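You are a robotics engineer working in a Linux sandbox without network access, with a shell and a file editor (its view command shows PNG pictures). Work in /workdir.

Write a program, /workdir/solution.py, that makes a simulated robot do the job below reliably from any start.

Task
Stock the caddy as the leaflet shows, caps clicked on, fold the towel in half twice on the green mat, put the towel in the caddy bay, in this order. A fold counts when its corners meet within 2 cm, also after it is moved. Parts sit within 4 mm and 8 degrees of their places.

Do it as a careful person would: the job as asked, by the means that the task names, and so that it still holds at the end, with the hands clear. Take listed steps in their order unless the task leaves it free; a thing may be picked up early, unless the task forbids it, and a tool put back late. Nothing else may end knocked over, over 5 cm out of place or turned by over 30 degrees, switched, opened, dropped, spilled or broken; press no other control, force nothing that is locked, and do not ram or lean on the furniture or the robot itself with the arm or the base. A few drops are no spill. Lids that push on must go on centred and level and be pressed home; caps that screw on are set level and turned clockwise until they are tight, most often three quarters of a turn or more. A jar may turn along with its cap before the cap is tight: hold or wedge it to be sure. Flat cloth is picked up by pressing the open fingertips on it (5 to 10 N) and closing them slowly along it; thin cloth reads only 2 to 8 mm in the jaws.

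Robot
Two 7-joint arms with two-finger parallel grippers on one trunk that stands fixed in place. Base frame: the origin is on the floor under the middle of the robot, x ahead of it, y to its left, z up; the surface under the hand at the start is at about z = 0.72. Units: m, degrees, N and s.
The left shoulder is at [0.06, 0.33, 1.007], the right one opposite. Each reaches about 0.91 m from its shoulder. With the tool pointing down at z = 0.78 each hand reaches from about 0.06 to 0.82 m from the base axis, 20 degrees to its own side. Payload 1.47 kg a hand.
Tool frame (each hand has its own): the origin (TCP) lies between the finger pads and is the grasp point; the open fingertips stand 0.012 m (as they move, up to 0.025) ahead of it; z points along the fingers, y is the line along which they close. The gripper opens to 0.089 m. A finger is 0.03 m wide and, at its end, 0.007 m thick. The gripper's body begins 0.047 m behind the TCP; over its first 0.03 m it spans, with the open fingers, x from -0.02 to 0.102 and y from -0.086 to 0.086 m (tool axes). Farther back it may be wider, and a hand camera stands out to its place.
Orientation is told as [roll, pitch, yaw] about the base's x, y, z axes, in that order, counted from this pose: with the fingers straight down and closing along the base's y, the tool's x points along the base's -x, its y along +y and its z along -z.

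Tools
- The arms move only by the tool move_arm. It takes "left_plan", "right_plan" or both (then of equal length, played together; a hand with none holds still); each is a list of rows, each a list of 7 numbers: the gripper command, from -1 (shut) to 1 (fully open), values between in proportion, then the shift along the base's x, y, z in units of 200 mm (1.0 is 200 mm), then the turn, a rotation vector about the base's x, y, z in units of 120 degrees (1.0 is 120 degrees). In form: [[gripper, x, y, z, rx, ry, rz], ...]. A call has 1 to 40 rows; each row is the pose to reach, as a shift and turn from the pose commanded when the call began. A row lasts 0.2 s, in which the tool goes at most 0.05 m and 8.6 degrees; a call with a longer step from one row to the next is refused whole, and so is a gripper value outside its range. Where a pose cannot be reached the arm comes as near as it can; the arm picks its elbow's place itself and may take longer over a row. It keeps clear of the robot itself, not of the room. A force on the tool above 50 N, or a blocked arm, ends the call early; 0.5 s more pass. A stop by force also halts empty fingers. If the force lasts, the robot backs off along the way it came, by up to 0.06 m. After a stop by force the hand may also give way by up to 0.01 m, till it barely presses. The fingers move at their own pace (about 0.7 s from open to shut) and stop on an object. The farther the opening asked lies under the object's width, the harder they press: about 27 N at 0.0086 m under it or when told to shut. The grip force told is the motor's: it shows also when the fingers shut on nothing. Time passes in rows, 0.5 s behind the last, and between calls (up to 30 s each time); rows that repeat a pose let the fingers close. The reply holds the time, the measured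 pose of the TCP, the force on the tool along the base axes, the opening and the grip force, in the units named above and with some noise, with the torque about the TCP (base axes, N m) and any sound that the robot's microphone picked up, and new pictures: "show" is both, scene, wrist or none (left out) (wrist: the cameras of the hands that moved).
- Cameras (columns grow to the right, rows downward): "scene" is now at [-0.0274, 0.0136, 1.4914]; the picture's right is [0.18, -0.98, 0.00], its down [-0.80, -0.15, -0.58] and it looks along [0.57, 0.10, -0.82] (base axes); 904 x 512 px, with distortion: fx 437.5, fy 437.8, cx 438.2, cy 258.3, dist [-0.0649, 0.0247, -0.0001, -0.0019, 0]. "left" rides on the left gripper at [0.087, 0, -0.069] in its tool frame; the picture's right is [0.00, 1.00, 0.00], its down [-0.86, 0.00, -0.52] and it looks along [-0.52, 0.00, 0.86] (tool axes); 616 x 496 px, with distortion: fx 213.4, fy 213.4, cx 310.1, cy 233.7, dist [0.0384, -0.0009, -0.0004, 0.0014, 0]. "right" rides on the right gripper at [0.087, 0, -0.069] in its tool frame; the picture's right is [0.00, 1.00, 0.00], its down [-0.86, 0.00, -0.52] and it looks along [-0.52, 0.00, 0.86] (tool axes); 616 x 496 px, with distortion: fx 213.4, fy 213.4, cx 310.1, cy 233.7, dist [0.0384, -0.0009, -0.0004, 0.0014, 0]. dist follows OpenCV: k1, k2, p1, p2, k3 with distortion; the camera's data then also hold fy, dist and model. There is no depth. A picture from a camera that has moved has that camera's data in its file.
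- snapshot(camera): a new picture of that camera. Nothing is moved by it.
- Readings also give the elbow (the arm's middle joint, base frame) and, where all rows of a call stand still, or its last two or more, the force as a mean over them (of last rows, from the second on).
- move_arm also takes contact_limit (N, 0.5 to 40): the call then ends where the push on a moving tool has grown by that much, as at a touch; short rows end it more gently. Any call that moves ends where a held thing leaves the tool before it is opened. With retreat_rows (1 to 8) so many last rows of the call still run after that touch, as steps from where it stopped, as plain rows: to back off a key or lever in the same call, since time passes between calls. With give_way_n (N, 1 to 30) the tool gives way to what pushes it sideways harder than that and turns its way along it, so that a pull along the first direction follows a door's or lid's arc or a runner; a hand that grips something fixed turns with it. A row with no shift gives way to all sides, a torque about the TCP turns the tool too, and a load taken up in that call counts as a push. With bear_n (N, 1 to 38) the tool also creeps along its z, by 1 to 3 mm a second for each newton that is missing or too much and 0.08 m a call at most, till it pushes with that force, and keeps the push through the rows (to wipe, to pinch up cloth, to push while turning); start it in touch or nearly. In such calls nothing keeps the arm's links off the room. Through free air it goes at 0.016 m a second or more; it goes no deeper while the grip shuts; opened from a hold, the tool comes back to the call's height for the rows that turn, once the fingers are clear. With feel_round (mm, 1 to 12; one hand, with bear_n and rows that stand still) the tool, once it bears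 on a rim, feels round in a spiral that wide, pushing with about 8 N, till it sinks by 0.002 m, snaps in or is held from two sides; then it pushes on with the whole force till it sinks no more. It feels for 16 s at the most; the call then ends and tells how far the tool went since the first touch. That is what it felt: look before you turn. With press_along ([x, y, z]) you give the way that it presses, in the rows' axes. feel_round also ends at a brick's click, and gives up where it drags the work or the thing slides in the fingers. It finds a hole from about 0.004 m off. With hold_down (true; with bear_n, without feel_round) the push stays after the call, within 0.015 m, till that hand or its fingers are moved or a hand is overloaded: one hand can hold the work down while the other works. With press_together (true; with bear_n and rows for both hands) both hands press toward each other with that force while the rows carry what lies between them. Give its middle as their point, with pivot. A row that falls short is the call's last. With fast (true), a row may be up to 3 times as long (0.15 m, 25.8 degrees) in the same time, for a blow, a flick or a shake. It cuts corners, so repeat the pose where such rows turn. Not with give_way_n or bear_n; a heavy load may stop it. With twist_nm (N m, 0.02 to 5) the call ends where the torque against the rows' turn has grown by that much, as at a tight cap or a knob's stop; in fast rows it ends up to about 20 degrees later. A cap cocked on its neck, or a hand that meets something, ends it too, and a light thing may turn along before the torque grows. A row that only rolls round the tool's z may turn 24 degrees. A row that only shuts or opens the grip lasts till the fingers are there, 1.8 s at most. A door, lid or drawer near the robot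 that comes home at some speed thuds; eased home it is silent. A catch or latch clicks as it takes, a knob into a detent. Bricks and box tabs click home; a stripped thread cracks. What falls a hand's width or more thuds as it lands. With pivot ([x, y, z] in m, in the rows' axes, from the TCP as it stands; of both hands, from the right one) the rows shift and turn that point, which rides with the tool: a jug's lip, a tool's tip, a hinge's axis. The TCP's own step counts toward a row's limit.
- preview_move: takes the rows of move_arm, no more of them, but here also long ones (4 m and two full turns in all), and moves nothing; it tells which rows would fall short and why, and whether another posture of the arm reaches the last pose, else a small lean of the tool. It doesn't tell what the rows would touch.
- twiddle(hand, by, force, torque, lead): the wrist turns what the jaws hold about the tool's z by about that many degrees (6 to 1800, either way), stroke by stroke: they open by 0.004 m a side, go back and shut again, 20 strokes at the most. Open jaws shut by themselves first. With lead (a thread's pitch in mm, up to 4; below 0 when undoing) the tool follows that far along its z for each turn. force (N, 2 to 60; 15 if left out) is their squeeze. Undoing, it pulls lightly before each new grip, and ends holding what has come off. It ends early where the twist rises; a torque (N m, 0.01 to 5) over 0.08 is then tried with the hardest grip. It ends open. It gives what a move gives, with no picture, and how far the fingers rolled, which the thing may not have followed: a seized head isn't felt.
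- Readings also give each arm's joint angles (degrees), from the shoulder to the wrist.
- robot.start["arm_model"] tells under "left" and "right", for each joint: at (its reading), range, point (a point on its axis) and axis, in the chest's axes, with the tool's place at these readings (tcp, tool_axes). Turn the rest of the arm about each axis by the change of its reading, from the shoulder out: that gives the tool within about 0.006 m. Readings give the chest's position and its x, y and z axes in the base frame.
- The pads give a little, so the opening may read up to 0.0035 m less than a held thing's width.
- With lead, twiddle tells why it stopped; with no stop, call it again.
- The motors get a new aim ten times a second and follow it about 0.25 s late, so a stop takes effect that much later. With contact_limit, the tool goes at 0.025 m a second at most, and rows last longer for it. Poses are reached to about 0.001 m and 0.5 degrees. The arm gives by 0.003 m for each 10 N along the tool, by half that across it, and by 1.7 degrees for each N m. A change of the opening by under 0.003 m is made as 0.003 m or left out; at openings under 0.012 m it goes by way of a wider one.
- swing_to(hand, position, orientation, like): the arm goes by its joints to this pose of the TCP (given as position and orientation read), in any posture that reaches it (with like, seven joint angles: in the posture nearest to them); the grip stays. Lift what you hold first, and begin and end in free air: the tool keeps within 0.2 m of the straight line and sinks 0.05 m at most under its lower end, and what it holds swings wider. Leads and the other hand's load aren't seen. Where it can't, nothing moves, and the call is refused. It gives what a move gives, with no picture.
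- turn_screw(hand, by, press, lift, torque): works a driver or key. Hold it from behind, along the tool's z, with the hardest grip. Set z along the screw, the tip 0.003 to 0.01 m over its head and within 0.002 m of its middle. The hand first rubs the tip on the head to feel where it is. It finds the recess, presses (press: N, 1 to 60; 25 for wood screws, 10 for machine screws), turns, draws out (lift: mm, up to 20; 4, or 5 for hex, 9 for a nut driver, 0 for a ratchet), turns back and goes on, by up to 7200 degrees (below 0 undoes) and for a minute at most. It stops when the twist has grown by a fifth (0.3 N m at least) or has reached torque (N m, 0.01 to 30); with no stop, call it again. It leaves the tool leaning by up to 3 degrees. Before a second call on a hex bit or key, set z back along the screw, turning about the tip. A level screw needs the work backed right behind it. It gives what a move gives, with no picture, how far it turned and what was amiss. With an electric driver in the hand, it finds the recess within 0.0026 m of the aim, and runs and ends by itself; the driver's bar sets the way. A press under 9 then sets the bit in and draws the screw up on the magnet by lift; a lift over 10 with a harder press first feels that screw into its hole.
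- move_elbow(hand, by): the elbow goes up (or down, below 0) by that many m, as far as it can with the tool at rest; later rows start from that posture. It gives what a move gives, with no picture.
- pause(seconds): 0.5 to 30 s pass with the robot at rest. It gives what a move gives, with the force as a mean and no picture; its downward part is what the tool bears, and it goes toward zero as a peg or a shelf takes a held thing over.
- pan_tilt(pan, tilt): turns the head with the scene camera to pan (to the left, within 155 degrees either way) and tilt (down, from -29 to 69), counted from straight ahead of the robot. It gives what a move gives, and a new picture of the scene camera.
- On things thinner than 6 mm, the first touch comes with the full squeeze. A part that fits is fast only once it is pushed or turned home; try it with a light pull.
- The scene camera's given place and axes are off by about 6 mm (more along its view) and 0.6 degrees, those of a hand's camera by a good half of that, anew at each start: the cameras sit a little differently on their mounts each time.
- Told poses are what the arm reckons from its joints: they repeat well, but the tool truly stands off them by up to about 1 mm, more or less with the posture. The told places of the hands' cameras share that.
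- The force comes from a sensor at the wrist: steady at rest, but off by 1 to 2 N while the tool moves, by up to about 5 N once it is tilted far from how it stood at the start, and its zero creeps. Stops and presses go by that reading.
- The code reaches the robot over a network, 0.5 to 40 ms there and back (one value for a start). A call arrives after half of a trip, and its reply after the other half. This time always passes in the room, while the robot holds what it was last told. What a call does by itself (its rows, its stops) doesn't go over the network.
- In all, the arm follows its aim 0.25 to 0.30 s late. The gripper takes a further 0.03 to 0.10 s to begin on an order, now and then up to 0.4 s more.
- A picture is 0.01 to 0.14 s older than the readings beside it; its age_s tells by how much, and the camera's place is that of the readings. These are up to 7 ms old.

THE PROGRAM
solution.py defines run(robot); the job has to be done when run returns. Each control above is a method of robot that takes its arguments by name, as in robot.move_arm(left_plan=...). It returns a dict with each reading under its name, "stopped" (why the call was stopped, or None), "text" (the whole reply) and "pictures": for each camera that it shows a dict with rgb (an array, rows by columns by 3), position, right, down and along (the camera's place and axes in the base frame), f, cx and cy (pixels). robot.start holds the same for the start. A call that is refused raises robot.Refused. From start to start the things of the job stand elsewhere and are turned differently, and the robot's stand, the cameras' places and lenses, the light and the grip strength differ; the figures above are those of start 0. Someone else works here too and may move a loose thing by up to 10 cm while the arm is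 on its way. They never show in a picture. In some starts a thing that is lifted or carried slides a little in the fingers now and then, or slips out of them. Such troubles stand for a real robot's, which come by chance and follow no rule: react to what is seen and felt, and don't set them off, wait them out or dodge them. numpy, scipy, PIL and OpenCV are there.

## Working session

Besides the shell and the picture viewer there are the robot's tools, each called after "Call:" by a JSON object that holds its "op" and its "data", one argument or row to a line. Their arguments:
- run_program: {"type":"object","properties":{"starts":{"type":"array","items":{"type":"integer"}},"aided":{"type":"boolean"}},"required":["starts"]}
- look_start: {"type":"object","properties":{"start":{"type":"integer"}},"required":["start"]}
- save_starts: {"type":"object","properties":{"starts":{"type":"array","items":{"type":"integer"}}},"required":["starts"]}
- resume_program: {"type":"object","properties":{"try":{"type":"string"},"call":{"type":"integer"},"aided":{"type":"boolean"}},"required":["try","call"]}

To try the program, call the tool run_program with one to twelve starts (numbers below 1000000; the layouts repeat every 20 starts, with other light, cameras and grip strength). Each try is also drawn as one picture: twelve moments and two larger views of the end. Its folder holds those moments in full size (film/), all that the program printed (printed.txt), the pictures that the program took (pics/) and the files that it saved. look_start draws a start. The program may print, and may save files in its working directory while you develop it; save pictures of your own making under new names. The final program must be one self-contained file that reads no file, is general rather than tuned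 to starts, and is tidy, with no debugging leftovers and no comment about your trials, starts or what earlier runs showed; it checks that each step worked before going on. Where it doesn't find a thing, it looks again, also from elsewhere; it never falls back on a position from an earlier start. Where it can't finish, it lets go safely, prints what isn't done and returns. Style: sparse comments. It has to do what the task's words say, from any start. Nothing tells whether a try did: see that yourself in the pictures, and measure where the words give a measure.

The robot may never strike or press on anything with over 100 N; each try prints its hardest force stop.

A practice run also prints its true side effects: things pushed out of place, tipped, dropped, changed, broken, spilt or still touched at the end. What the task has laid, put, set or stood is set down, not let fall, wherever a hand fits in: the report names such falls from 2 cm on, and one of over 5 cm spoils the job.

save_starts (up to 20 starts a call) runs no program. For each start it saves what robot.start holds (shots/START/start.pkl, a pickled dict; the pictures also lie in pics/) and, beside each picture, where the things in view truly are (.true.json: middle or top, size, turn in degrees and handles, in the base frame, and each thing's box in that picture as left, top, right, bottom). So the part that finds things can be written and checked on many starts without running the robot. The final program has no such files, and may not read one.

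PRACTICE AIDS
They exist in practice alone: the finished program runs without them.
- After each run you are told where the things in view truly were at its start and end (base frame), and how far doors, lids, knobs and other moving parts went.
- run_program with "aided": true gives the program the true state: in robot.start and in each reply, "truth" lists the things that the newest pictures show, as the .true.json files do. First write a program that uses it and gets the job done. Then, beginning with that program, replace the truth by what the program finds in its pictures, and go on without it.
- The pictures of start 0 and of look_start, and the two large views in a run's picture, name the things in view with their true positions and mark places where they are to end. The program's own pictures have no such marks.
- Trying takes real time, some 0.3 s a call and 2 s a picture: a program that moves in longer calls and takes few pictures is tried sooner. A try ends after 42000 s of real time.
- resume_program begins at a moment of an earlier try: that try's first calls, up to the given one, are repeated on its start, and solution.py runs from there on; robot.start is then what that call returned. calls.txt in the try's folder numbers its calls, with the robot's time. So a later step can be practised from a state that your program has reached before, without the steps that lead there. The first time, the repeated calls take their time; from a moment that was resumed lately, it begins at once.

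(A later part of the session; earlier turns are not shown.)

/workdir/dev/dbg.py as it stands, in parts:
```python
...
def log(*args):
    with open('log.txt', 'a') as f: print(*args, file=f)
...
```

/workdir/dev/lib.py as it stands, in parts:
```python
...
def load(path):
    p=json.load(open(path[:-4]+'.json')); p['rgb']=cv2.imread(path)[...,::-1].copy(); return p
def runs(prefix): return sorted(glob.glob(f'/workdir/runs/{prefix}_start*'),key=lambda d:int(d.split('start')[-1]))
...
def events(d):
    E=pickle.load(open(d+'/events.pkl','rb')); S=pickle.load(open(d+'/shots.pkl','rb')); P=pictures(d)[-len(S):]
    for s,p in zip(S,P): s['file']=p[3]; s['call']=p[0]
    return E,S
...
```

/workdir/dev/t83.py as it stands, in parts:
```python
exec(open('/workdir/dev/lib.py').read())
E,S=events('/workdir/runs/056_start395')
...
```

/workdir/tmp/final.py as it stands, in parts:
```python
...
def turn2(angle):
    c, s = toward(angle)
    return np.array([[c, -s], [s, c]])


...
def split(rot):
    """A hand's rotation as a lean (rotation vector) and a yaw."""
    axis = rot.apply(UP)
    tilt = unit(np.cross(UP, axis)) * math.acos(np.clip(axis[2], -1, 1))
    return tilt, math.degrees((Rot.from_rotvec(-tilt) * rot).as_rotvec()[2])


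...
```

View /workdir/tmp/b.png

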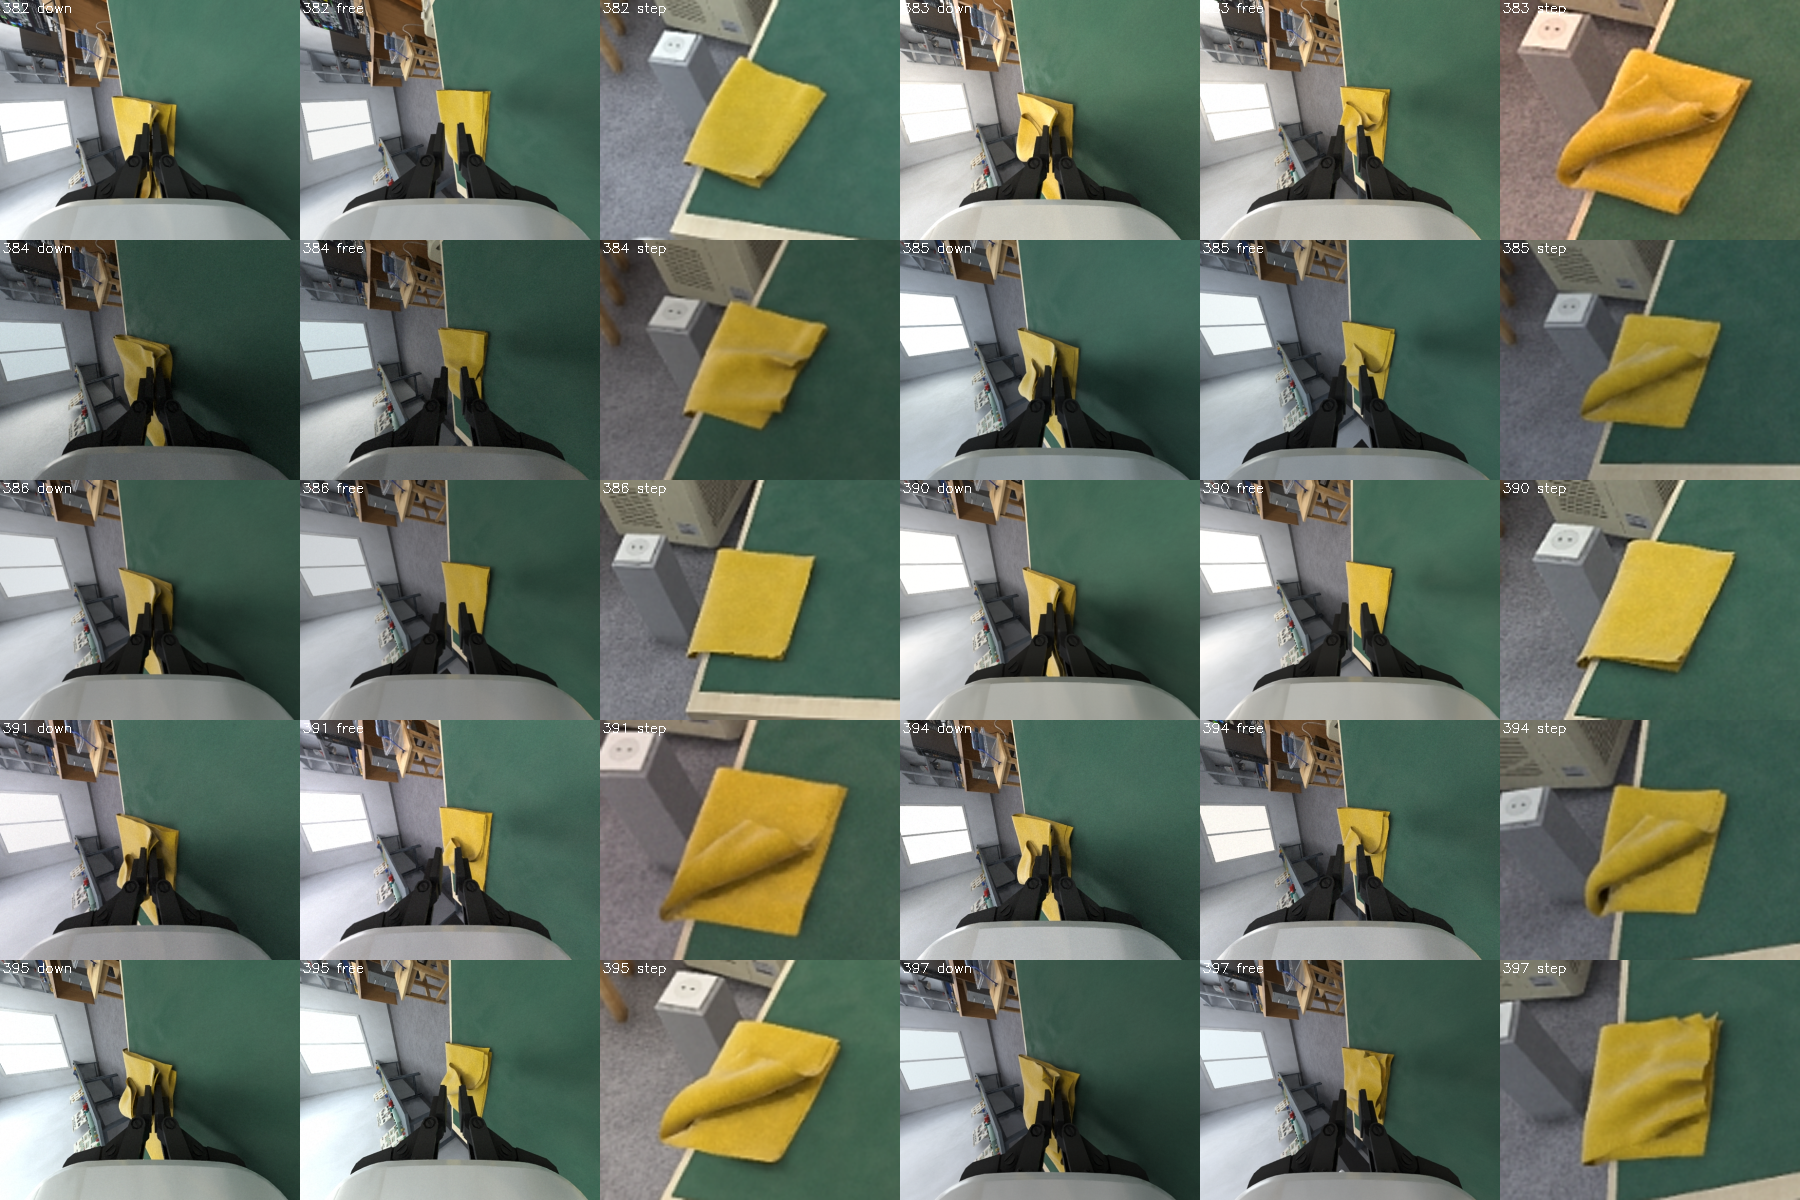

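View /workdir/tmp/a.png

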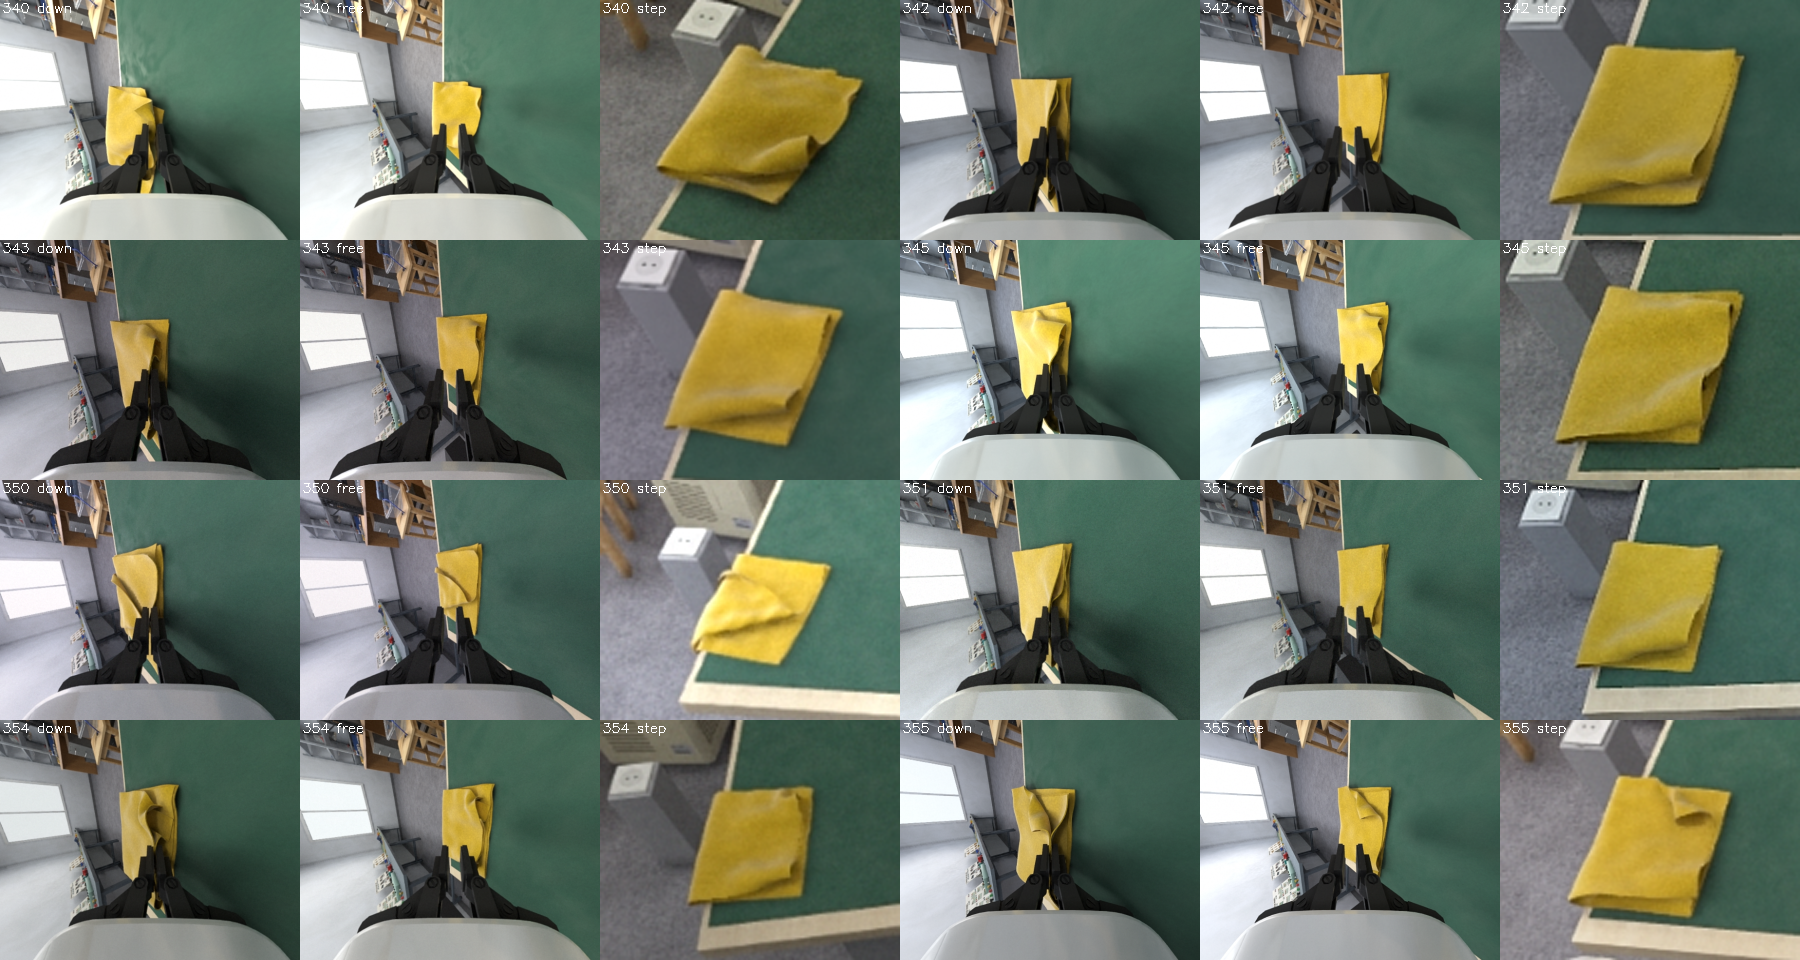

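```bash
cd /workdir/dev; cat > t90.py <<'E'
exec(open('/workdir/dev/lib.py').read())
for run in ('053','054','055','056'):
  for d in runs(run):
    try: E=pickle.load(open(d+'/events.pkl','rb'))
    except Exception: continue
    for i,e in enumerate(E):
        if e['tag']!='fold1': continue
        c=e['c']; q=e['quad']
        idx=[int(np.linalg.norm(c[:,:2]-p,axis=1).argmin()) for p in q]
        cc=c[idx]; s=np.linalg.norm(cc-np.roll(cc,-1,0),axis=1); dg=[np.linalg.norm(cc[0]-cc[2]),np.linalg.norm(cc[1]-cc[3])]
        ev=[]
        for f in E[i+1:]:
            if f['tag']=='fold1': break
            if f['tag']=='even': ev.append(f)
        out=''
        for f in (ev[:1]+ev[-1:]):
            c2=f['c'][idx]; A=turn2(f['axis']-90)
            out+=f" | {((c2[[1,2],:2]-c2[[0,3],:2])@A*1000).round().astype(int).tolist()} w{1000*np.linalg.norm(c2[0]-c2[3]):.0f}/{1000*np.linalg.norm(c2[1]-c2[2]):.0f}"
        print(d[-12:].replace('_start',':'),int(e['t']),(s*1000).round().astype(int),(np.array(dg)*1000).round().astype(int),len(ev),out)
E
python3 t90.py; sed -n 60,187p ../src/40_mat.py
```

```text
053:320 611 [318 284 347 238] [403 439] 3  | [[1, 6], [1, 2]] w293/297 | [[3, -1], [4, -7]] w292/297
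053:321 511 [347 277 347 298] [443 458] 3  | [[30, -17], [-5, -17]] w297/297 | [[3, -1], [1, -4]] w294/297
053:322 486 [344 253 348 270] [416 452] 3  | [[32, -13], [-15, -19]] w288/294 | [[8, 3], [4, -9]] w282/294
053:322 889 [338 271 343 266] [429 438] 2  | [[-4, 27], [37, 9]] w279/294 | [[2, 12], [9, -13]] w270/295
053:325 479 [347 272 334 296] [434 452] 3  | [[31, -19], [-3, -23]] w293/296 | [[1, 2], [4, -4]] w290/296
053:326 545 [324 259 338 298] [443 420] 11  | [[-14, 9], [20, 15]] w296/288 | [[-10, 6], [-1, -11]] w270/287
053:327 517 [356 251 343 297] [438 449] 4  | [[-5, 3], [-11, 1]] w294/296 | [[2, -2], [2, -3]] w294/295
053:329 563 [341 249 341 249] [412 432] 2  | [[-3, -4], [-2, -9]] w289/295 | [[3, -1], [6, -7]] w289/295
053:330 514 [347 274 354 298] [445 460] 2  | [[27, -17], [-4, -14]] w299/294 | [[4, -5], [0, -1]] w297/293
053:334 490 [353 267 348 298] [445 454] 3  | [[30, -20], [-2, -18]] w297/293 | [[1, 3], [3, -5]] w286/293
053:337 462 [325 295 345 297] [446 447] 2  | [[6, -5], [-2, -6]] w296/297 | [[3, -5], [3, -4]] w297/296
054:340 230 [349 262 320 297] [430 440] 5  | [[-36, 20], [20, 33]] w292/281 | [[-3, 16], [13, 33]] w294/280
054:342 228 [349 270 347 293] [440 455] 2  | [[-1, 3], [-2, -3]] w290/296 | [[5, 3], [3, -4]] w289/296
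054:343 212 [346 280 349 296] [446 457] 3  | [[33, -10], [-2, -15]] w294/296 | [[5, 4], [5, 2]] w294/296
054:345 230 [346 266 351 296] [445 449] 2  | [[-2, 2], [-21, 4]] w293/292 | [[3, 4], [3, 7]] w296/294
054:350 227 [337 277 347 298] [447 447] 2  | [[34, -18], [-8, -26]] w289/293 | [[6, -4], [-2, -1]] w296/293
054:351 228 [348 266 328 279] [440 428] 3  | [[-4, 4], [-10, -2]] w286/292 | [[0, 5], [-1, -1]] w288/294
054:354 320 [343 255 333 295] [425 444] 2  | [[17, -11], [-6, 4]] w293/278 | [[8, -7], [0, 7]] w291/278
054:355 233 [336 263 346 299] [443 440] 2  | [[-11, -17], [-3, -10]] w286/280 | [[-6, -15], [3, -2]] w292/280
054:358 229 [324 254 327 293] [413 437] 5  | [[-23, -3], [-3, 2]] w295/291 | [[-8, -4], [5, 0]] w293/290
055:360 227 [349 290 341 291] [448 454] 4  | [[-1, -8], [-23, -21]] w284/297 | [[1, 12], [3, 3]] w289/297
055:362 241 [349 260 350 296] [441 453] 2  | [[30, -17], [-9, -23]] w293/296 | [[7, -1], [-2, -8]] w289/296
055:364 386 [329 269 339 247] [413 430] 5  | [[-29, -4], [-1, -3]] w289/289 | [[-24, -5], [7, -11]] w275/285
055:365 387 [351 262 350 297] [444 452] 2  | [[3, 11], [-5, 7]] w293/298 | [[2, 10], [0, 8]] w296/298
055:370 306 [348 284 335 296] [447 448] 2  | [[31, -19], [2, -17]] w294/290 | [[5, -1], [5, 4]] w297/292
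055:371 220 [352 264 311 282] [426 432] 5  | [[-7, 10], [-8, -1]] w284/296 | [[3, 3], [8, 0]] w290/293
055:375 229 [317 281 334 285] [447 415] 0 
055:375 264 [312 296 289 296] [437 406] 4  | [[-76, -28], [-47, -23]] w296/292 | [[-39, -9], [-15, -3]] w297/293
055:377 223 [337 265 320 295] [428 435] 2  | [[-1, 4], [3, 3]] w295/296 | [[-7, 9], [3, 8]] w294/295
055:378 227 [346 278 346 298] [442 458] 2  | [[20, -13], [-16, -13]] w295/294 | [[5, -2], [-10, -1]] w295/294
056:382 572 [342 280 350 295] [445 454] 4  | [[32, -28], [-15, -30]] w293/292 | [[1, -2], [8, 0]] w295/292
056:382 906 [335 267 347 291] [438 443] 2  | [[-3, 4], [5, -2]] w290/295 | [[3, 5], [12, -2]] w287/294
056:383 429 [348 260 333 299] [440 440] 3  | [[-5, 0], [-14, 2]] w297/297 | [[3, 0], [-13, 2]] w296/296
056:384 517 [321 290 334 276] [424 441] 4  | [[32, -16], [0, -17]] w293/293 | [[-7, 12], [9, 8]] w290/293
056:385 492 [348 271 344 299] [443 453] 2  | [[5, -5], [-2, -4]] w297/296 | [[4, -3], [4, -1]] w298/296
056:386 501 [345 272 343 294] [440 451] 2  | [[6, -2], [-11, -6]] w289/293 | [[3, 5], [5, 4]] w294/295
056:389 713 [346 251 331 293] [411 455] 5  | [[7, 19], [-9, 20]] w281/280 | [[9, 15], [-21, 3]] w267/280
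056:389 1081 [347 261 333 283] [427 444] 3  | [[30, -22], [-10, -24]] w280/280 | [[0, 25], [0, -11]] w247/284
056:390 513 [349 281 339 299] [446 453] 2  | [[-2, 2], [0, 5]] w298/295 | [[3, 2], [7, 4]] w297/295
056:391 487 [348 256 352 296] [438 452] 3  | [[32, -13], [-11, -15]] w293/292 | [[2, 4], [2, -3]] w286/293
056:391 923 [341 265 335 281] [446 423] 2  | [[3, -9], [-6, -9]] w292/293 | [[8, -2], [-3, -6]] w289/294
056:394 597 [350 270 346 298] [440 457] 2  | [[30, -15], [-6, -15]] w296/294 | [[7, -4], [1, -4]] w294/294
056:395 435 [347 257 347 296] [436 450] 4  | [[0, -5], [-25, 21]] w294/269 | [[6, -1], [-15, 14]] w291/277
056:397 912 [343 246 323 282] [450 397] 5  | [[-12, -16], [3, -9]] w290/284 | [[-4, -11], [8, -6]] w289/284
        keep = (strength > 12) & (outer.max(1) < 8) & (view.sample(green, lifted(mat.world(rim - 0.006 * normal), MAT)) > 0.5)
        rim = view.project(lifted(mat.world(rim), MAT))
        keep &= in_sight(view, rim)
        pixels.append(rim[keep])
        normals.append(np.tile(normal, (keep.sum(), 1)))
    return np.vstack(pixels), np.vstack(normals)


def fit_mat(views, mat):
    """Refine the mat and the mounting errors of the cameras in views {camera: [view, ...]} together."""
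    prior = np.concatenate([[*mat.xy, mat.yaw, *(2 * mat.half)], *(seen[0].fix for seen in views.values())])
    spread = np.array([0.03, 0.03, 5, 0.03, 0.03] + [0.005, 0.005, 0.005, 0.009, 0.009, 0.009] * len(views))

    def unpack(values):
        return Mat(*values[:5]), [view.with_fix(fix) for fix, seen in zip(values[5:].reshape(-1, 6), views.values())
                                  for view in seen]

    def misfit(values, rims):
        mat, fixed = unpack(values)
        errors = [(mat.local(view.on_level(pixels, MAT)[:, :2]) * normals).sum(1) - np.abs(normals) @ mat.half
                  for view, (pixels, normals) in zip(fixed, rims) if len(pixels)]
        return np.concatenate([*errors, (values - prior) / spread * 0.001])

    state = prior
    for reach in (0.03, 0.012, 0.005, 0.003):
        mat, fixed = unpack(state)
        rims = [mat_rims(view, mat, reach) for view in fixed]
        state = optimize.least_squares(misfit, state, args=(rims,), loss='cauchy', f_scale=reach / 4, x_scale=spread,
                                       max_nfev=15).x
    return Mat(*state[:5]), dict(zip(views, state[5:].reshape(-1, 6)))


def towel_in(view, centre, half, cell, z=MAT + 0.002):
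    grid = level_grid(centre, half, cell, z)
    mask = (view.sample(yellow_map(view), grid) > 0.5) & in_sight(view, view.project(grid))
    return Outline(grid[largest_patch(ndimage.binary_opening(mask))][:, :2], cell, view.pos - z * UP)


class Outline:
    """The points of a level that the towel covers, as seen from eye (with its height over that level)."""

    def __init__(self, points, cell, eye):
        if len(points) * cell ** 2 < 2e-4:
            raise Missed('the towel is not where it was')
        self.points, self.cell, self.eye = points, cell, eye
        self.area = len(points) * cell ** 2

    def near(self, point, radius):
        return self.points[np.linalg.norm(self.points - point, axis=1) < radius]

    def angle(self, tip):
        """The angle that the cloth fills round a point."""
        return 360 * len(self.near(tip, 0.04)) * self.cell ** 2 / (math.pi * 0.04 ** 2)

    def tip(self, inward):
        """The outermost point against a compass direction, and the direction in which the cloth lies from it."""
        points = self.points
        for _ in range(2):
            depth = points @ toward(inward)
            tip = points[depth < depth.min() + 0.004].mean(0)
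            tip += toward(inward) * (depth.min() - tip @ toward(inward))
            points = self.near(tip, 0.045)
            inward += np.clip(wrap(heading(points.mean(0) - tip) - inward), -20, 20) if len(points) else 0
        return tip, inward

    def corner(self, outward, window):
        """The corner of the box round the last stretch of cloth toward a compass direction."""
        axes = turn2(outward - 45)
        coords = self.points @ axes
        return axes @ coords[(coords > coords[coords.sum(1).argmax()] - window).all(1)].max(0)

    def quad(self, axis, thick):
        """The figure of four straight edges that fits a towel so thick, lying roughly along a compass direction."""
        axis += (cv2.minAreaRect(self.points.astype(np.float32))[2] - axis + 45) % 90 - 45
        lines = []
        for normal in (axis + turn for turn in (0, 90, 180, 270)):
            out, along = (self.points @ turn2(normal)).T
            bins = np.linspace(*(along.min() + np.ptp(along) * np.array([0.12, 0.88])), 13)
            rim = [out[(along >= a) & (along < b)].max(initial=out.min()) for a, b in zip(bins, bins[1:])]
            slope, offset = stats.siegelslopes(rim, (bins[1:] + bins[:-1]) / 2)
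            offset -= thick * max(0, offset + slope * bins[6] - self.eye[:2] @ toward(normal)) / self.eye[2]
            lines.append((*(toward(normal) - np.clip(slope, -0.5, 0.5) * toward(normal + 90)),
                          offset + (slope - np.clip(slope, -0.5, 0.5)) * bins[6]))
        return Quad(np.array([np.linalg.solve(both[:, :2], both[:, 2]) for both in np.stack([lines, np.roll(lines, -1, 0)], 1)]), self)


class Quad:
    """Corners in the order front left, back left, back right, front right; the front is along the axis."""

    def __init__(self, corners, outline):
        self.corners, self.outline = corners, outline
        self.sides = np.linalg.norm(corners - np.roll(corners, -1, 0), axis=1)
        self.front, self.back = corners[[0, 3]], corners[[1, 2]]
        self.axis = heading(self.front.mean(0) - self.back.mean(0))
        self.gaps = np.array([np.linalg.norm(outline.points - corner, axis=1).min() for corner in corners])

    def fits(self, lengths, widths, most_skew=0.035, most_gap=0.025):
        """Whether it is a rectangle with its sides in these ranges, filled to its corners."""
        skew = np.ptp(np.linalg.norm(self.corners[:2] - self.corners[2:], axis=1))
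        filled = self.outline.area / max(cv2.contourArea(self.corners.astype(np.float32)), 1e-6)
        log('   quad', self.corners.round(3).tolist(), 'sides', self.sides.round(3), 'skew %.3f' % skew, 'gaps', self.gaps.round(3), 'filled %.3f' % filled)
        return (all(low < side < high for side, (low, high) in zip(self.sides, (lengths, widths) * 2))
                and skew < most_skew and self.gaps.max() < most_gap and abs(filled - 1.02) < 0.08)


def seam(view, centre, direction):
    """How plainly an edge that lies on more cloth runs in about a compass direction near a point."""
    grey, yellow, best = np.log(view.rgb[..., :2].astype(np.float32).mean(2) + 6), yellow_map(view), 0.0
    for angle in direction + np.arange(-18, 19, 2):
        grid = lifted(centre + level_grid((0, 0), 0.11, 0.0015, 0)[..., :2] @ turn2(angle).T, MAT + 0.003)
        inside = ndimage.minimum_filter(view.sample(yellow, grid) > 0.5, (41, 11), mode='constant')
        shade = ndimage.uniform_filter1d(view.sample(grey, grid), 41, axis=0)
        best = max(best, (np.minimum(np.roll(shade, 2, 1), np.roll(shade, -2, 1)) - shade)[inside].max(initial=0))
    return best


def top_corner(view, corner, outward, least):
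    """The top layer's corner, given the outline's; its edges throw thin shadows, of at least some contrast, on the layers below."""
    grey, yellow = np.log(view.rgb[..., :2].astype(np.float32).mean(2) + 6), yellow_map(view)
    depths, runs, slopes = np.arange(-0.012, 0.046, 0.0005), np.linspace(-0.016, 0.016, 45), np.linspace(-0.3, 0.3, 31)
    across, top = (depths[:, None] + slopes[:, None, None] * runs)[..., None], corner.copy()
    for turn in (-45, 45):
        grid = lifted(corner - across * toward(outward + turn) - (0.028 + runs[:, None]) * toward(outward - turn), MAT + 0.004)
        shade, inside = view.sample(grey, grid), ndimage.minimum_filter1d(view.sample(yellow, grid) > 0.5, 7, axis=1)
        steps = (np.tanh(10 * (np.roll(shade, -2, 1) - np.roll(shade, 1, 1))) * inside).mean(2)[:, :-2]
        seams = np.argwhere((steps == ndimage.maximum_filter(steps, (2 * len(slopes), 9))) & (steps > least))
        top -= max([0, *(depths[j] - 0.024 * slopes[i] for i, j in seams)]) * toward(outward + turn)
    return top
```

```bash
cd /workdir/runs; python3 - <<'E'
import glob,re,collections
D=collections.defaultdict(list)
for f in sorted(glob.glob('05[136]_start*/log.txt')):
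    name=None;last=None
    for l in open(f):
        m=re.match(r'plan (.*) pitch',l)
        if m:
            if name and last is not None: D[name].append(last)
            name=m.group(1);last=None
        m=re.match(r'\s+foot over goal \[(.*)\]',l)
        if m: last=float(m.group(1).split()[2])
for n in ('lid','red cap','green cap','blue cap'): print(n,sorted(D[n]))
E
grep -h "M shut" 056*/log.txt | sed 's/from tip.*goal err//' | tr '\n' ';' | cut -c1-1500; echo; sed -n 1,60p 056_start383/log.txt | cut -c1-200; grep -n -B12 -A4 "did not get there" 056_start383/log.txt | cut -c1-330 | tail -30
```

```text
lid [-3.9, -1.6, -0.3, -0.3, 0.2, 0.3, 0.3, 0.4, 0.4, 0.4, 0.4, 0.4, 0.5, 0.6, 0.6, 0.6, 0.6, 0.6, 0.6, 0.7, 0.7, 0.7, 0.7, 0.8, 0.8, 0.8, 0.9, 0.9, 1.0, 1.0, 1.0, 1.0, 1.1, 1.2, 1.3, 1.4]
red cap [-0.9, -0.8, -0.5, -0.5, -0.4, -0.1, 0.1, 0.1, 0.1, 0.1, 0.1, 0.2, 0.2, 0.2, 0.3, 0.3, 0.4, 0.4, 0.4, 0.4, 0.5, 0.5, 0.5, 0.5, 0.6, 0.6, 0.6, 0.6, 0.8, 0.9, 0.9, 1.0, 1.0, 1.1, 1.2, 2.6]
green cap [-2.0, -0.6, -0.2, -0.1, -0.0, 0.0, 0.0, 0.2, 0.2, 0.2, 0.3, 0.3, 0.4, 0.4, 0.4, 0.4, 0.4, 0.5, 0.5, 0.5, 0.5, 0.6, 0.6, 0.6, 0.7, 0.7, 0.7, 0.7, 0.7, 0.8, 0.8, 0.9, 0.9, 1.0, 1.0, 1.1, 1.1, 1.1, 1.2, 1.4, 8.9]
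blue cap [-0.3, -0.0, 0.1, 0.2, 0.4, 0.4, 0.4, 0.5, 0.5, 0.5, 0.5, 0.5, 0.6, 0.6, 0.6, 0.6, 0.6, 0.7, 0.7, 0.7, 0.7, 0.8, 0.8, 0.8, 0.8, 0.8, 0.8, 0.9, 1.0, 1.1, 1.1, 1.4, 7.4, 8.8]
  M shut 656.5 o 0.0008   {'grip': 27.8};  M shut 666.1 o 0.0021   {'grip': 27.7};  M shut 678.1 o 0.0029   {'grip': 27.9};  M shut 971.9 o 0.0023   {'grip': 28.2};  M shut 982.8 o 0.0029   {'grip': 27.8};  M shut 1038.6 o 0.0065   {'grip': 8.5};  M shut 499.3 o 0.0024   {'grip': 28.3};  M shut 510.5 o 0.0029   {'grip': 27.8};  M shut 555.0 o 0.0103   {'grip': 26.0};  M shut 565.1 o 0.0108   {'grip': 26.0};  M shut 580.0 o 0.0108   {'grip': 26.2};  M shut 604.7 o 0.0015   {'grip': 28.8};  M shut 615.1 o 0.0025   {'grip': 28.2};  M shut 628.3 o 0.0029   {'grip': 27.6};  M shut 553.1 o 0.0028   {'grip': 26.8};  M shut 563.5 o 0.0028   {'grip': 26.9};  M shut 609.1 o 0.0103   {'grip': 25.9};  M shut 623.9 o 0.0108   {'grip': 27.1};  M shut 648.1 o 0.0071   {'grip': 20.8};  M shut 568.4 o 0.0026   {'grip': 27.9};  M shut 581.4 o 0.0029   {'grip': 27.9};  M shut 1158.0 o 0.0   {'grip': 17.2};  M shut 1169.1 o 0.0   {'grip': 17.3};  M shut 578.5 o 0.0023   {'grip': 28.5};  M shut 591.1 o 0.0029   {'grip': 27.0};  M shut 567.9 o 0.0029   {'grip': 19.8};  M shut 579.3 o 0.0029   {'grip': 20.0};  M shut 612.0 o 0.0115   {'grip': 19.9};  M shut 626.4 o 0.0112   {'grip': 19.5};  M shut 636.7 o 0.0125   {'grip': 18.2};  M shut 979.5 o 0.0026   {'grip': 20.3};  M shut 989.8 o 0.0029   {'grip': 19.6};  M shut 1029.6 o 0.0134   {'grip': 19.4};  M shut 1041.0 o 0.0122   {'grip': 18.9};  M shut 1055.7 o 0.0128   {'grip': 18.1};  M shut 665.0 o 0.0025   {'grip': 23.6};  M shut 676.1 o 0.0029  

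caddy [ 0.6404 -0.1956] 356.43 0.870294451713562 0.6825396825396826 [0.0031, 0.0028, 0.0006, 0.0022, -0.002, -0.0026] 24.7
 found can [-0.2 3.6 0.5 tilt 0] [0. 0. 1.] 0.92
plan pot pitch 0 foot [0.    0.    0.063] -165 -165 [ 0.704 -0.339  0.725] [0. 0. 1.]
  seen [-0.4 0.6 0.0 tilt 0] 0.48 0.66 40.1
  seen [-0.6 0.8 0.0 tilt 0] 0.47 0.63 41.0
   foot over goal [ 1.1 -0.  -1.9]
   foot over goal [ 1.1 -0.  -1.9]
plan can pitch 30 foot [-0.054  0.     0.104] -165 -165 [ 0.708 -0.269  0.725] [0. 0. 1.]
  ## MOVED pot [0.439, -0.258, 0.761] -> [0.706, -0.339, 0.766] tilt 0 yaw 18.0 18.0 between 41.0 59.0
  seen [-0.6 -0.6 0.5 tilt 0] 0.44 0.94 59.0
  seen [-0.4 -0.4 0.5 tilt 0] 0.47 0.95 59.9
   foot over goal [-0.7 -0.3 -1.5]
   foot over goal [-0.7 -0.3 -1.5]
plan lid pitch -15 foot [0.005 0.    0.029] -195 -225 [ 0.704 -0.339  0.796] [0. 0. 1.]
  ## MOVED can [0.468, -0.001, 0.8] -> [0.71, -0.267, 0.806] tilt 0 yaw 73.0 74.0 between 59.9 80.1
  seen [0.8 2.0 0.5 tilt 0] 0.53 0.55 80.1
  seen [0.6 1.6 0.5 tilt 0] 0.53 0.42 80.9
   foot over goal [ 0.5  0.5 15.7]
   foot over goal [ 0.5  0.5 15.7]
   foot over goal [-1.8 -0.2  0.4]
MISSED the lid did not go in
caddy again [2.2 3.9] 0.17 0.4192592592592593
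plan lid pitch -15 foot [0.005 0.    0.029] -195 -225 [ 0.706 -0.335  0.796] [0. 0. 1.]
  seen [0.3 -0.0 0.5 tilt 0] 0.54 0.63 130.7
  seen [0.5 0.2 0.5 tilt 0] 0.54 0.65 131.6
   foot over goal [0.4 0.5 9.3]
   !! 152.6 ['the right tool went since the first touch: [0.0029, -0.0056, -0.0104]', 'stopped in row 3 (right hand): it sank and bears again, or is held from two sides; the commanded pose is now the 
   felt r t152.6 z0.8232 F[-0.5, 0.1, 2.0] o0.0492 g22.0 ['the right tool went since the first touch: [0.0029, -0.0056, -0.0104]', 'stopped in row 3 (right hand): it sank and bears again, or is held f
   foot over goal [ 3.4 -4.5 -1.6]
    pushed [ 1.2  0.3 -1.7] [-8.3  1.2 23.8] 1
plan red cap pitch 15 foot [-0.007  0.     0.041] -180 -180 [ 0.71  -0.265  0.865] [0. 0. 1.]
  ## MOVED lid [0.33, -0.345, 0.728] -> [0.708, -0.339, 0.804] tilt 0 yaw -176.0 152.0 between 131.6 167.2
  seen [0.7 -1.0 0.5 tilt 0] 0.61 0.72 167.2
  seen [0.5 -1.0 0.5 tilt 0] 0.61 0.72 168.0
   foot over goal [1.3 0.1 7.7]
   foot over goal [1.3 0.1 7.7]
   !! 194.2 ['stopped in row 2 (right hand): the arm was blocked; the commanded pose is now the measured one'] [[9, 38, -5, 72, 3, 68, 4]]
    pushed [ 1.8  0.2 -0.4] [-1.4 -0.2  4.7] 0
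    pushed [ 0.9  0.  -1.5] [-9.3 -1.4 46.3] 0
   !! 221.2 ['stopped in row 2 (right hand): the arm was blocked; the commanded pose is now the measured one'] [[9, 38, -5, 72, 3, 68, 4]]
    pushed [ 1.3  0.6 -0.2] [-2.  -0.2  5.6] 0
   !! 235.3 ['stopped in row 2 (right hand): the arm was blocked; the commanded pose is now the measured one'] [[9, 38, -5, 72, 3, 68, 5]]
    pushed [ 0.8  0.3 -0.2] [-1.9 -0.4  5.6] 0
FAILED the red cap did not click on
STOCKED 236.2
mat [0.5597 0.248 ] -0.86 [0.4603 0.4007] {'scene': [-0.0057, 0.0064, -0.0169, 0.0058, -0.0095, -0.0157], 'left': [0.0014, 0.0009, 0.0002, 0.0011, 0.0055, -0.0102], 'right': [0.0045, 0.0037, -0.0011, 
brink 274.3 0.0121 [2.2 1.2 2.1] stopped in row 9 (left hand): the force on the tool changed by as much as was asked; the commanded pose now lies on the row's line, as far along as the tool got
STEP 280.0 loose
   true [[0.59, 0.273, 0.723], [0.652, 0.198, 0.754], [0.633, 0.128, 0.723], [0.428, 0.217, 0.723]] open 0.29 top 0.776 DIST [79, 102, 151, 171, 223, 227]
   quad [[0.681, 0.273], [0.52, 0.313], [0.405, 0.182], [0.611, 0.095]] sides [0.166 0.174 0.224 0.192] skew 0.055 gaps [0.014 0.005 0.037 0.022] filled 0.924
  scoop left [0.421 0.213] 1 from [0.431 0.216] true corner 3 at 8 z 0.723
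   pinch 295.5 {'left': 0.0024}
  tail 0.405 48 true corner 1 at 2 z 0.723
  scoop left [0.39  0.179] 49 from [0.389 0.18 ] true corner 1 at 1 z 0.723
   pinch 325.4 {'left': 0.0019}
  tail 0.422 50 true corner 3 at 3 z 0.723
  scoop right [0.428 0.108] 52 from [0.425 0.111] true corner 3 at 2 z 0.723
   pinch 353.9 {'right': 0.0024}
   span 0.442 [0.0024, 0.0024]
  seams {'left': 32, 'right': 18} left ['true corner 2 at 2 z 0.723', 'true corner 0 at 2 z 0.723']
106-STEP 608.2 packet
107-   true [[0.735, -0.077, 0.726], [0.702, -0.077, 0.726], [0.714, -0.092, 0.726], [0.744, -0.085, 0.726]] open 0.26 top 0.764 DIST [12, 19, 26, 31, 33, 43]
108-   quad [[0.737, -0.081], [0.577, -0.047], [0.538, -0.201], [0.691, -0.225]] sides [0.164 0.159 0.155 0.151] skew 0.020 gaps [0.007 0.003 0.015 0.001] filled 1.022
109-   BAY 613.1 plies [[-7, -9], [-5, -42], [9, -30]] z [4, 4, 4, 4] max 43 seen top [2, 1] corner [-6, 2] lowest 
110-DONE 618.0
111-   true [[0.735, -0.077, 0.726], [0.702, -0.077, 0.726], [0.714, -0.092, 0.726], [0.744, -0.085, 0.726]] open 0.26 top 0.764 DIST [12, 19, 26, 31, 33, 43]
112-STEP 618.0 spoilt
113-   true [[0.735, -0.077, 0.726], [0.702, -0.077, 0.726], [0.714, -0.092, 0.726], [0.744, -0.085, 0.726]] open 0.26 top 0.764 DIST [12, 19, 26, 31, 33, 43]
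114-   quad [[0.742, -0.08], [0.578, -0.047], [0.537, -0.201], [0.696, -0.226]] sides [0.167 0.159 0.161 0.153] skew 0.023 gaps [0.01  0.002 0.018 0.001] filled 0.980
115-   pinch 646.9 {'left': 0.0}
116-   pinch 678.9 {'left': 0.0043}
117-   !! 688.1 ['left hand out of reach, approached as far as the arm can: row 36 (row 36: joint 7 at its end (1 is at the shoulder); short by 0.005 m and 10.0 degrees)'] [[22, 73, 150, 69, -92, 152, -175]]
118:MISSED 688.1 a hand did not get there
119-   !! 688.9 ['left hand out of reach, approached as far as the arm can: row 1 (row 1: joint 7 at its end (1 is at the shoulder); short by 0.0 m and 7.0 degrees)'] [[21, 73, 149, 70, -90, 150, -176]]
120-   !! 689.6 ['left hand out of reach, approached as far as the arm can: row 1 (row 1: joint 7 at its end (1 is at the shoulder); short by 0.001 m and 7.0 degrees)'] [[21, 73, 149, 69, -90, 150, -176]]
121-   !! 690.4 ['left hand out of reach, approached as far as the arm can: row 1 (row 1: joint 7 at its end (1 is at the shoulder); short by 0.001 m and 7.0 degrees)'] [[21, 73, 149, 69, -90, 150, -176]]
122-   !! 692.3 ['left hand out of reach, approached as far as the arm can: row 1 (row 1: joint 7 at its end (1 is at the shoulder); short by 0.001 m and 7.0 degrees)'] [[21, 73, 149, 70, -90, 150, -176]]
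```

```bash
cd /workdir/dev; cat harness.py
```

```text
# kinematic clearances of the towel steps in all layouts: harness.py [NAME=value ...] [layouts]
import sys; sys.path.insert(0,'/workdir/dev')
exec(open('/workdir/dev/lib.py').read())
from scipy.spatial import cKDTree
top_corner=lambda v,c,o,k: c-0.012*toward(o+30)
for n in 'log corners spread_of folded brief rec mark'.split(): globals()[n]=lambda *a,**k: None
nearest=lambda p:''
import time
args=[a for a in sys.argv[1:] if '=' not in a]
for a in sys.argv[1:]:
    if '=' in a: exec(a)
L=pickle.load(open('/workdir/tmp/layouts.pkl','rb'))
S=pickle.load(open('/workdir/shots/0/start.pkl','rb'))
class Robot:
    class Refused(Exception): pass
    def __init__(s): s.start=S; s.r=dict(S,stopped=None,time_s=0); s.rows=[]; s.taut=None
    def state(s): return {h:(np.array(s.r[h+'_position']),Rot.from_euler('xyz',s.r[h+'_orientation'],degrees=True),s.r[h+'_opening']) for h in HANDS}
    def pause(s,seconds): s.r=dict(s.r,text=''); s.r['time_s']+=seconds; return s.r
    def snapshot(s,camera): return {'pictures':{camera:S['pictures'][camera]}}
    def swing_to(s,hand,position,orientation,like=None):
        s.r=dict(s.r,text=''); s.r[hand+'_position']=position; s.r[hand+'_orientation']=orientation; s.rows.append(s.state()); s.r['time_s']+=3; return s.r
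    def move_arm(s,**kw):
        s0=s.state(); n=max(len(kw.get(h+'_plan',[])) for h in HANDS); s.r=dict(s.r,text='',stopped=None); s.r['time_s']+=0.5+0.2*n
        for h in HANDS:
            if h+'_plan' in kw:
                P=np.array(kw[h+'_plan']); assert 1<=len(P)<=40 and np.abs(P[:,0]).max()<=1
                Q=np.vstack([np.zeros(7),P]); assert np.linalg.norm(np.diff(Q[:,1:4],axis=0),axis=1).max()<=0.25001
                R=Rot.from_rotvec(np.radians(Q[:,4:]*120)); assert np.degrees((R[1:]*R[:-1].inv()).magnitude()).max()<=8.6
        for i in range(n):
            for h in HANDS:
                if h+'_plan' in kw:
                    p=np.array(kw[h+'_plan'][i])
                    s.r[h+'_position']=(s0[h][0]+p[1:4]*0.2).tolist()
                    s.r[h+'_orientation']=(Rot.from_rotvec(np.radians(p[4:]*120))*s0[h][1]).as_euler('xyz',degrees=True).tolist()
                    s.r[h+'_opening']=max(0.003,(p[0]+1)/2*0.089)
            if i%2==0 or i==n-1: s.rows.append(s.state())
            if 'contact_limit' in kw and 'left_plan' in kw and 'right_plan' in kw and s.taut:
                st=s.state(); tips=[st[h][0]-st[h][1].apply(UP)*TIP for h in HANDS]
                if np.linalg.norm(tips[0]-tips[1])>s.taut[0]: s.taut.pop(0); s.r['stopped']='x'; break
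        return s.r
def rect(c,size,yaw):
    g=level_grid((0,0),np.array(size)/2,0.002,0)[...,:2].reshape(-1,2)
    return Outline(np.array(c)+g@turn2(yaw).T,0.002,np.array([0,0,.77]))
def wedge(tip,nose):
    return rect(tip+0.05*2**.5*toward(nose),(.1,.1),nose+45)
WHERE={}
def judge(A,rows,bodies,caddy):
    WHERE.clear()
    worst=dict(table=1,hand=1,arm=1,part=1,caddy=1,j7=0,j4=180,ik=0,j6=0,tiltl=0,tiltr=0)
    for st in rows:
        sk,cl={},{}
        for h,(pos,rot,gap) in st.items():
            j=A.chain[h].posture(pos,rot,0,bent=10)
            lo=pos+np.vstack(hand_points(gap)[1:])@tool_axes(rot).T; lo=lo[m.local(lo[:,:2])[:,1]<.2085]
            if len(lo) and lo[:,2].min()-MAT<worst['table']: worst['table']=lo[:,2].min()-MAT; WHERE['table']=h[0]+str(((pos-at(m.xy,MAT))*100).round().astype(int).tolist())
            cl[h]=pos+np.vstack(hand_points(gap))@tool_axes(rot).T
            worst['tilt'+h[0]]=max(worst['tilt'+h[0]],math.degrees(np.linalg.norm(split(rot)[0])))
            if j is None: worst['ik']+=1; WHERE['ik']=h[0]+str(((pos-at(m.xy,MAT))*100).round().astype(int).tolist()); continue
            p=A.chain[h].forward(np.radians(j))[2]; pts=[p[0],p[3],p[4],p[6],pos+rot.apply(UP)*0.12]
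            sk[h]=np.vstack([np.linspace(a,b,10) for a,b in zip(pts,pts[1:])])
            worst['j7']=max(worst['j7'],abs(j[6])); worst['j4']=min(worst['j4'],j[3]); worst['j6']=max(worst['j6'],abs(j[5]-40))
            full=cl[h]; tip=pos-rot.apply(UP)*TIP-at(m.xy,MAT); tag=h[0]+str((tip*100).round().astype(int).tolist()).replace(' ','')
            v=min(*(body_distance(full,b).min() for b in bodies),*(body_distance(sk[h][:31],b).min()-0.06 for b in bodies))
            if v<worst['part']: worst['part']=v; WHERE['part']=tag
            uv=caddy.local(full[:,:2]); outside=np.linalg.norm(np.maximum(np.abs(uv)-CADDY_HALF,0),axis=-1); inside=np.clip((BAY_HALF-np.abs(uv-BAY)).min(-1),0,1)
            v=np.hypot(outside+inside,np.maximum(full[:,2]-CADDY_TOP,0)).min()
            if v<worst['caddy']: worst['caddy']=v; WHERE['caddy']=tag
        v=cKDTree(cl['left']).query(cl['right'])[0].min()
        if v<worst['hand']: worst['hand']=v; WHERE['hand']=tag
        if len(sk)==2: worst['arm']=min(worst['arm'],cKDTree(sk['left']).query(sk['right'])[0].min())
    return worst
def show(k,name,w,t):
    print(f"{k:2d} {name:7s} t{t:3.0f}",' '.join(f"{n} {v*1000:4.0f}" for n,v in w.items() if n in('table','hand','arm','part','caddy')),' '.join(f"{n} {v:3.0f}" for n,v in w.items() if n not in('table','hand','arm','part','caddy')),*(f'{n}@{v}' for n,v in WHERE.items() if n=='ik' or w[n]<0.03))
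STEPS=globals().get('STEPS','open,once,align,twice,carry').split(',')
for k in [int(a) for a in args] or (0,2,6,9,10,14,17):
    r=Robot(); A=Arms(r); H=Hands(A); caddy=Caddy(*L[k]['caddy'])
    s=Stocker.__new__(Stocker); s.caddy,s.bodies=caddy,{}
    for n in ORDER: s.bodies[n]=s.seat(n)
    bodies=list(s.bodies.values())
    T=Towel(A,H,caddy,bodies); m=T.mat=Mat(*L[k]['mat'],0,.46,.40); T.unmoved=lambda o:None
    for h in HANDS: H.park(h)
    def eased(hand,pos,rot):
        p,q=Hands.eased(H,hand,pos,rot)
        if 'left' in T.holding and hand=='left': EASE.append((round(math.degrees((q*rot.inv()).magnitude())),((pos-at(m.xy,MAT))*100).round().astype(int).tolist()))
        return p,q
    H.eased=eased
    T.half,T.short,T.force,T.top,T.low=.1795,.052,5,[0,1],[2,3]
    def towel_in(view,centre,half,cell,z=0):
        if half==0.045: return wedge(centre,LAST)
        if half==0.07:
            o=rect(centre,(.05,.05),0); o.corner=lambda outward,w:centre; return o
        if half==0.1: return wedge(centre,42)
        if half==0.04: return rect(FLAT,(.36,.3),SPREAD)
        return QUEUE.pop(0)()
    def scoop(hand,tip,skew=0):
        globals()['LAST']=tip[1]; Towel.scoop(T,hand,tip,skew)
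    T.scoop=scoop
    def apex():
        c=(H.tip('right')[:2]+H.tip('left')[:2])/2+.21*toward(DIAGONAL+90)
        return Outline(np.vstack([wedge(c+s*.04*toward(DIAGONAL),DIAGONAL-90-5*s).points for s in (-1,1)]),.002,np.array([0,0,.77]))
    tail=lambda:wedge(m.world([-.225,-.2])+.1*toward(42),42)
    def whole(hand,outline,inwards):
        sc=[0.05*(hand=='left'),0.05*(hand=='right')]
        globals()['seam']=lambda *a: sc.pop(0)
        T.scoop('left',T.loose_tip(outline)); T.opposite_corners(False); T.short_edge(); T.lay_out()
    FLAT=m.world([-.165,.045])+.15*toward(SPREAD)
    T.brink=.2085+.004; sc=m.world([-.115,T.brink+OVERHANG-.15])
    packet=rect(sc+.075*toward(CREASE),(.15,.18),CREASE)
    def carry(f):
        q=packet.quad(CREASE,0); T.lowest=q.corners[2]; T.square_up(q)
        o0=A.opening; A.opening=lambda h: max(o0(h),.004); T.lift_packet(q); T.carry(); A.opening=o0
    def look(): T.lies_folded(rect(caddy.world(BAY),(.18,.15),0))
    def al(): T.even_up(rect(sc,(.3,.18),CREASE).quad(CREASE,0))
    def out(outline,inwards):
        T.pluck(outline,inwards); print('   ',np.round(H.bearing['left'])); T.trail(); T.let_go(['left'])
    for name,taut,queue,f in (('open',[.43,.25],[tail]*3+[apex],lambda:whole('right',rect(m.world([-.03,0.03]),(.2,.2),30),range(-120,121,15))),
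        ('openl',[.43,.25],[tail]*3+[apex],lambda:whole('left',packet,[CREASE-225])),
        ('bay',[],[tail],lambda:out(rect(caddy.world(BAY),(.15,.18),0),T.lay-45)),
        ('once',[.26],[],lambda:T.fold_once(rect(FLAT,(.36,.3),SPREAD).quad(SPREAD,0))),
        ('twice',[],[],lambda:T.fold_twice(rect(sc,(.3,.18),CREASE).quad(CREASE,0).corners[[3,2]])),
        ('align',[],[],al),('rake',[],[],lambda:(T.enter({'left':(at(m.xy,1),0,0,0)}),T.rake((m.world([-.05,-.05]),42)))),('look',[],[],look),('feel',[],[],lambda:(T.feel_edge(),setattr(T,'brink',.2125))),('carry',[],[],lambda:carry(0))):
        if name not in STEPS: continue
        EASE=[(0,0)]; r.rows=[]; r.taut=taut; QUEUE=queue; t0=r.r['time_s']
        try: f(); T.withdraw()
        except Missed as e: print('MISSED',e); T.holding=set(); T.withdraw()
        show(k,name,judge(A,r.rows,bodies,caddy),r.r['time_s']-t0)
        if name in ('twice','carry'): print('      ease',max(EASE,key=lambda e:e[0]),EASE[-1])
```

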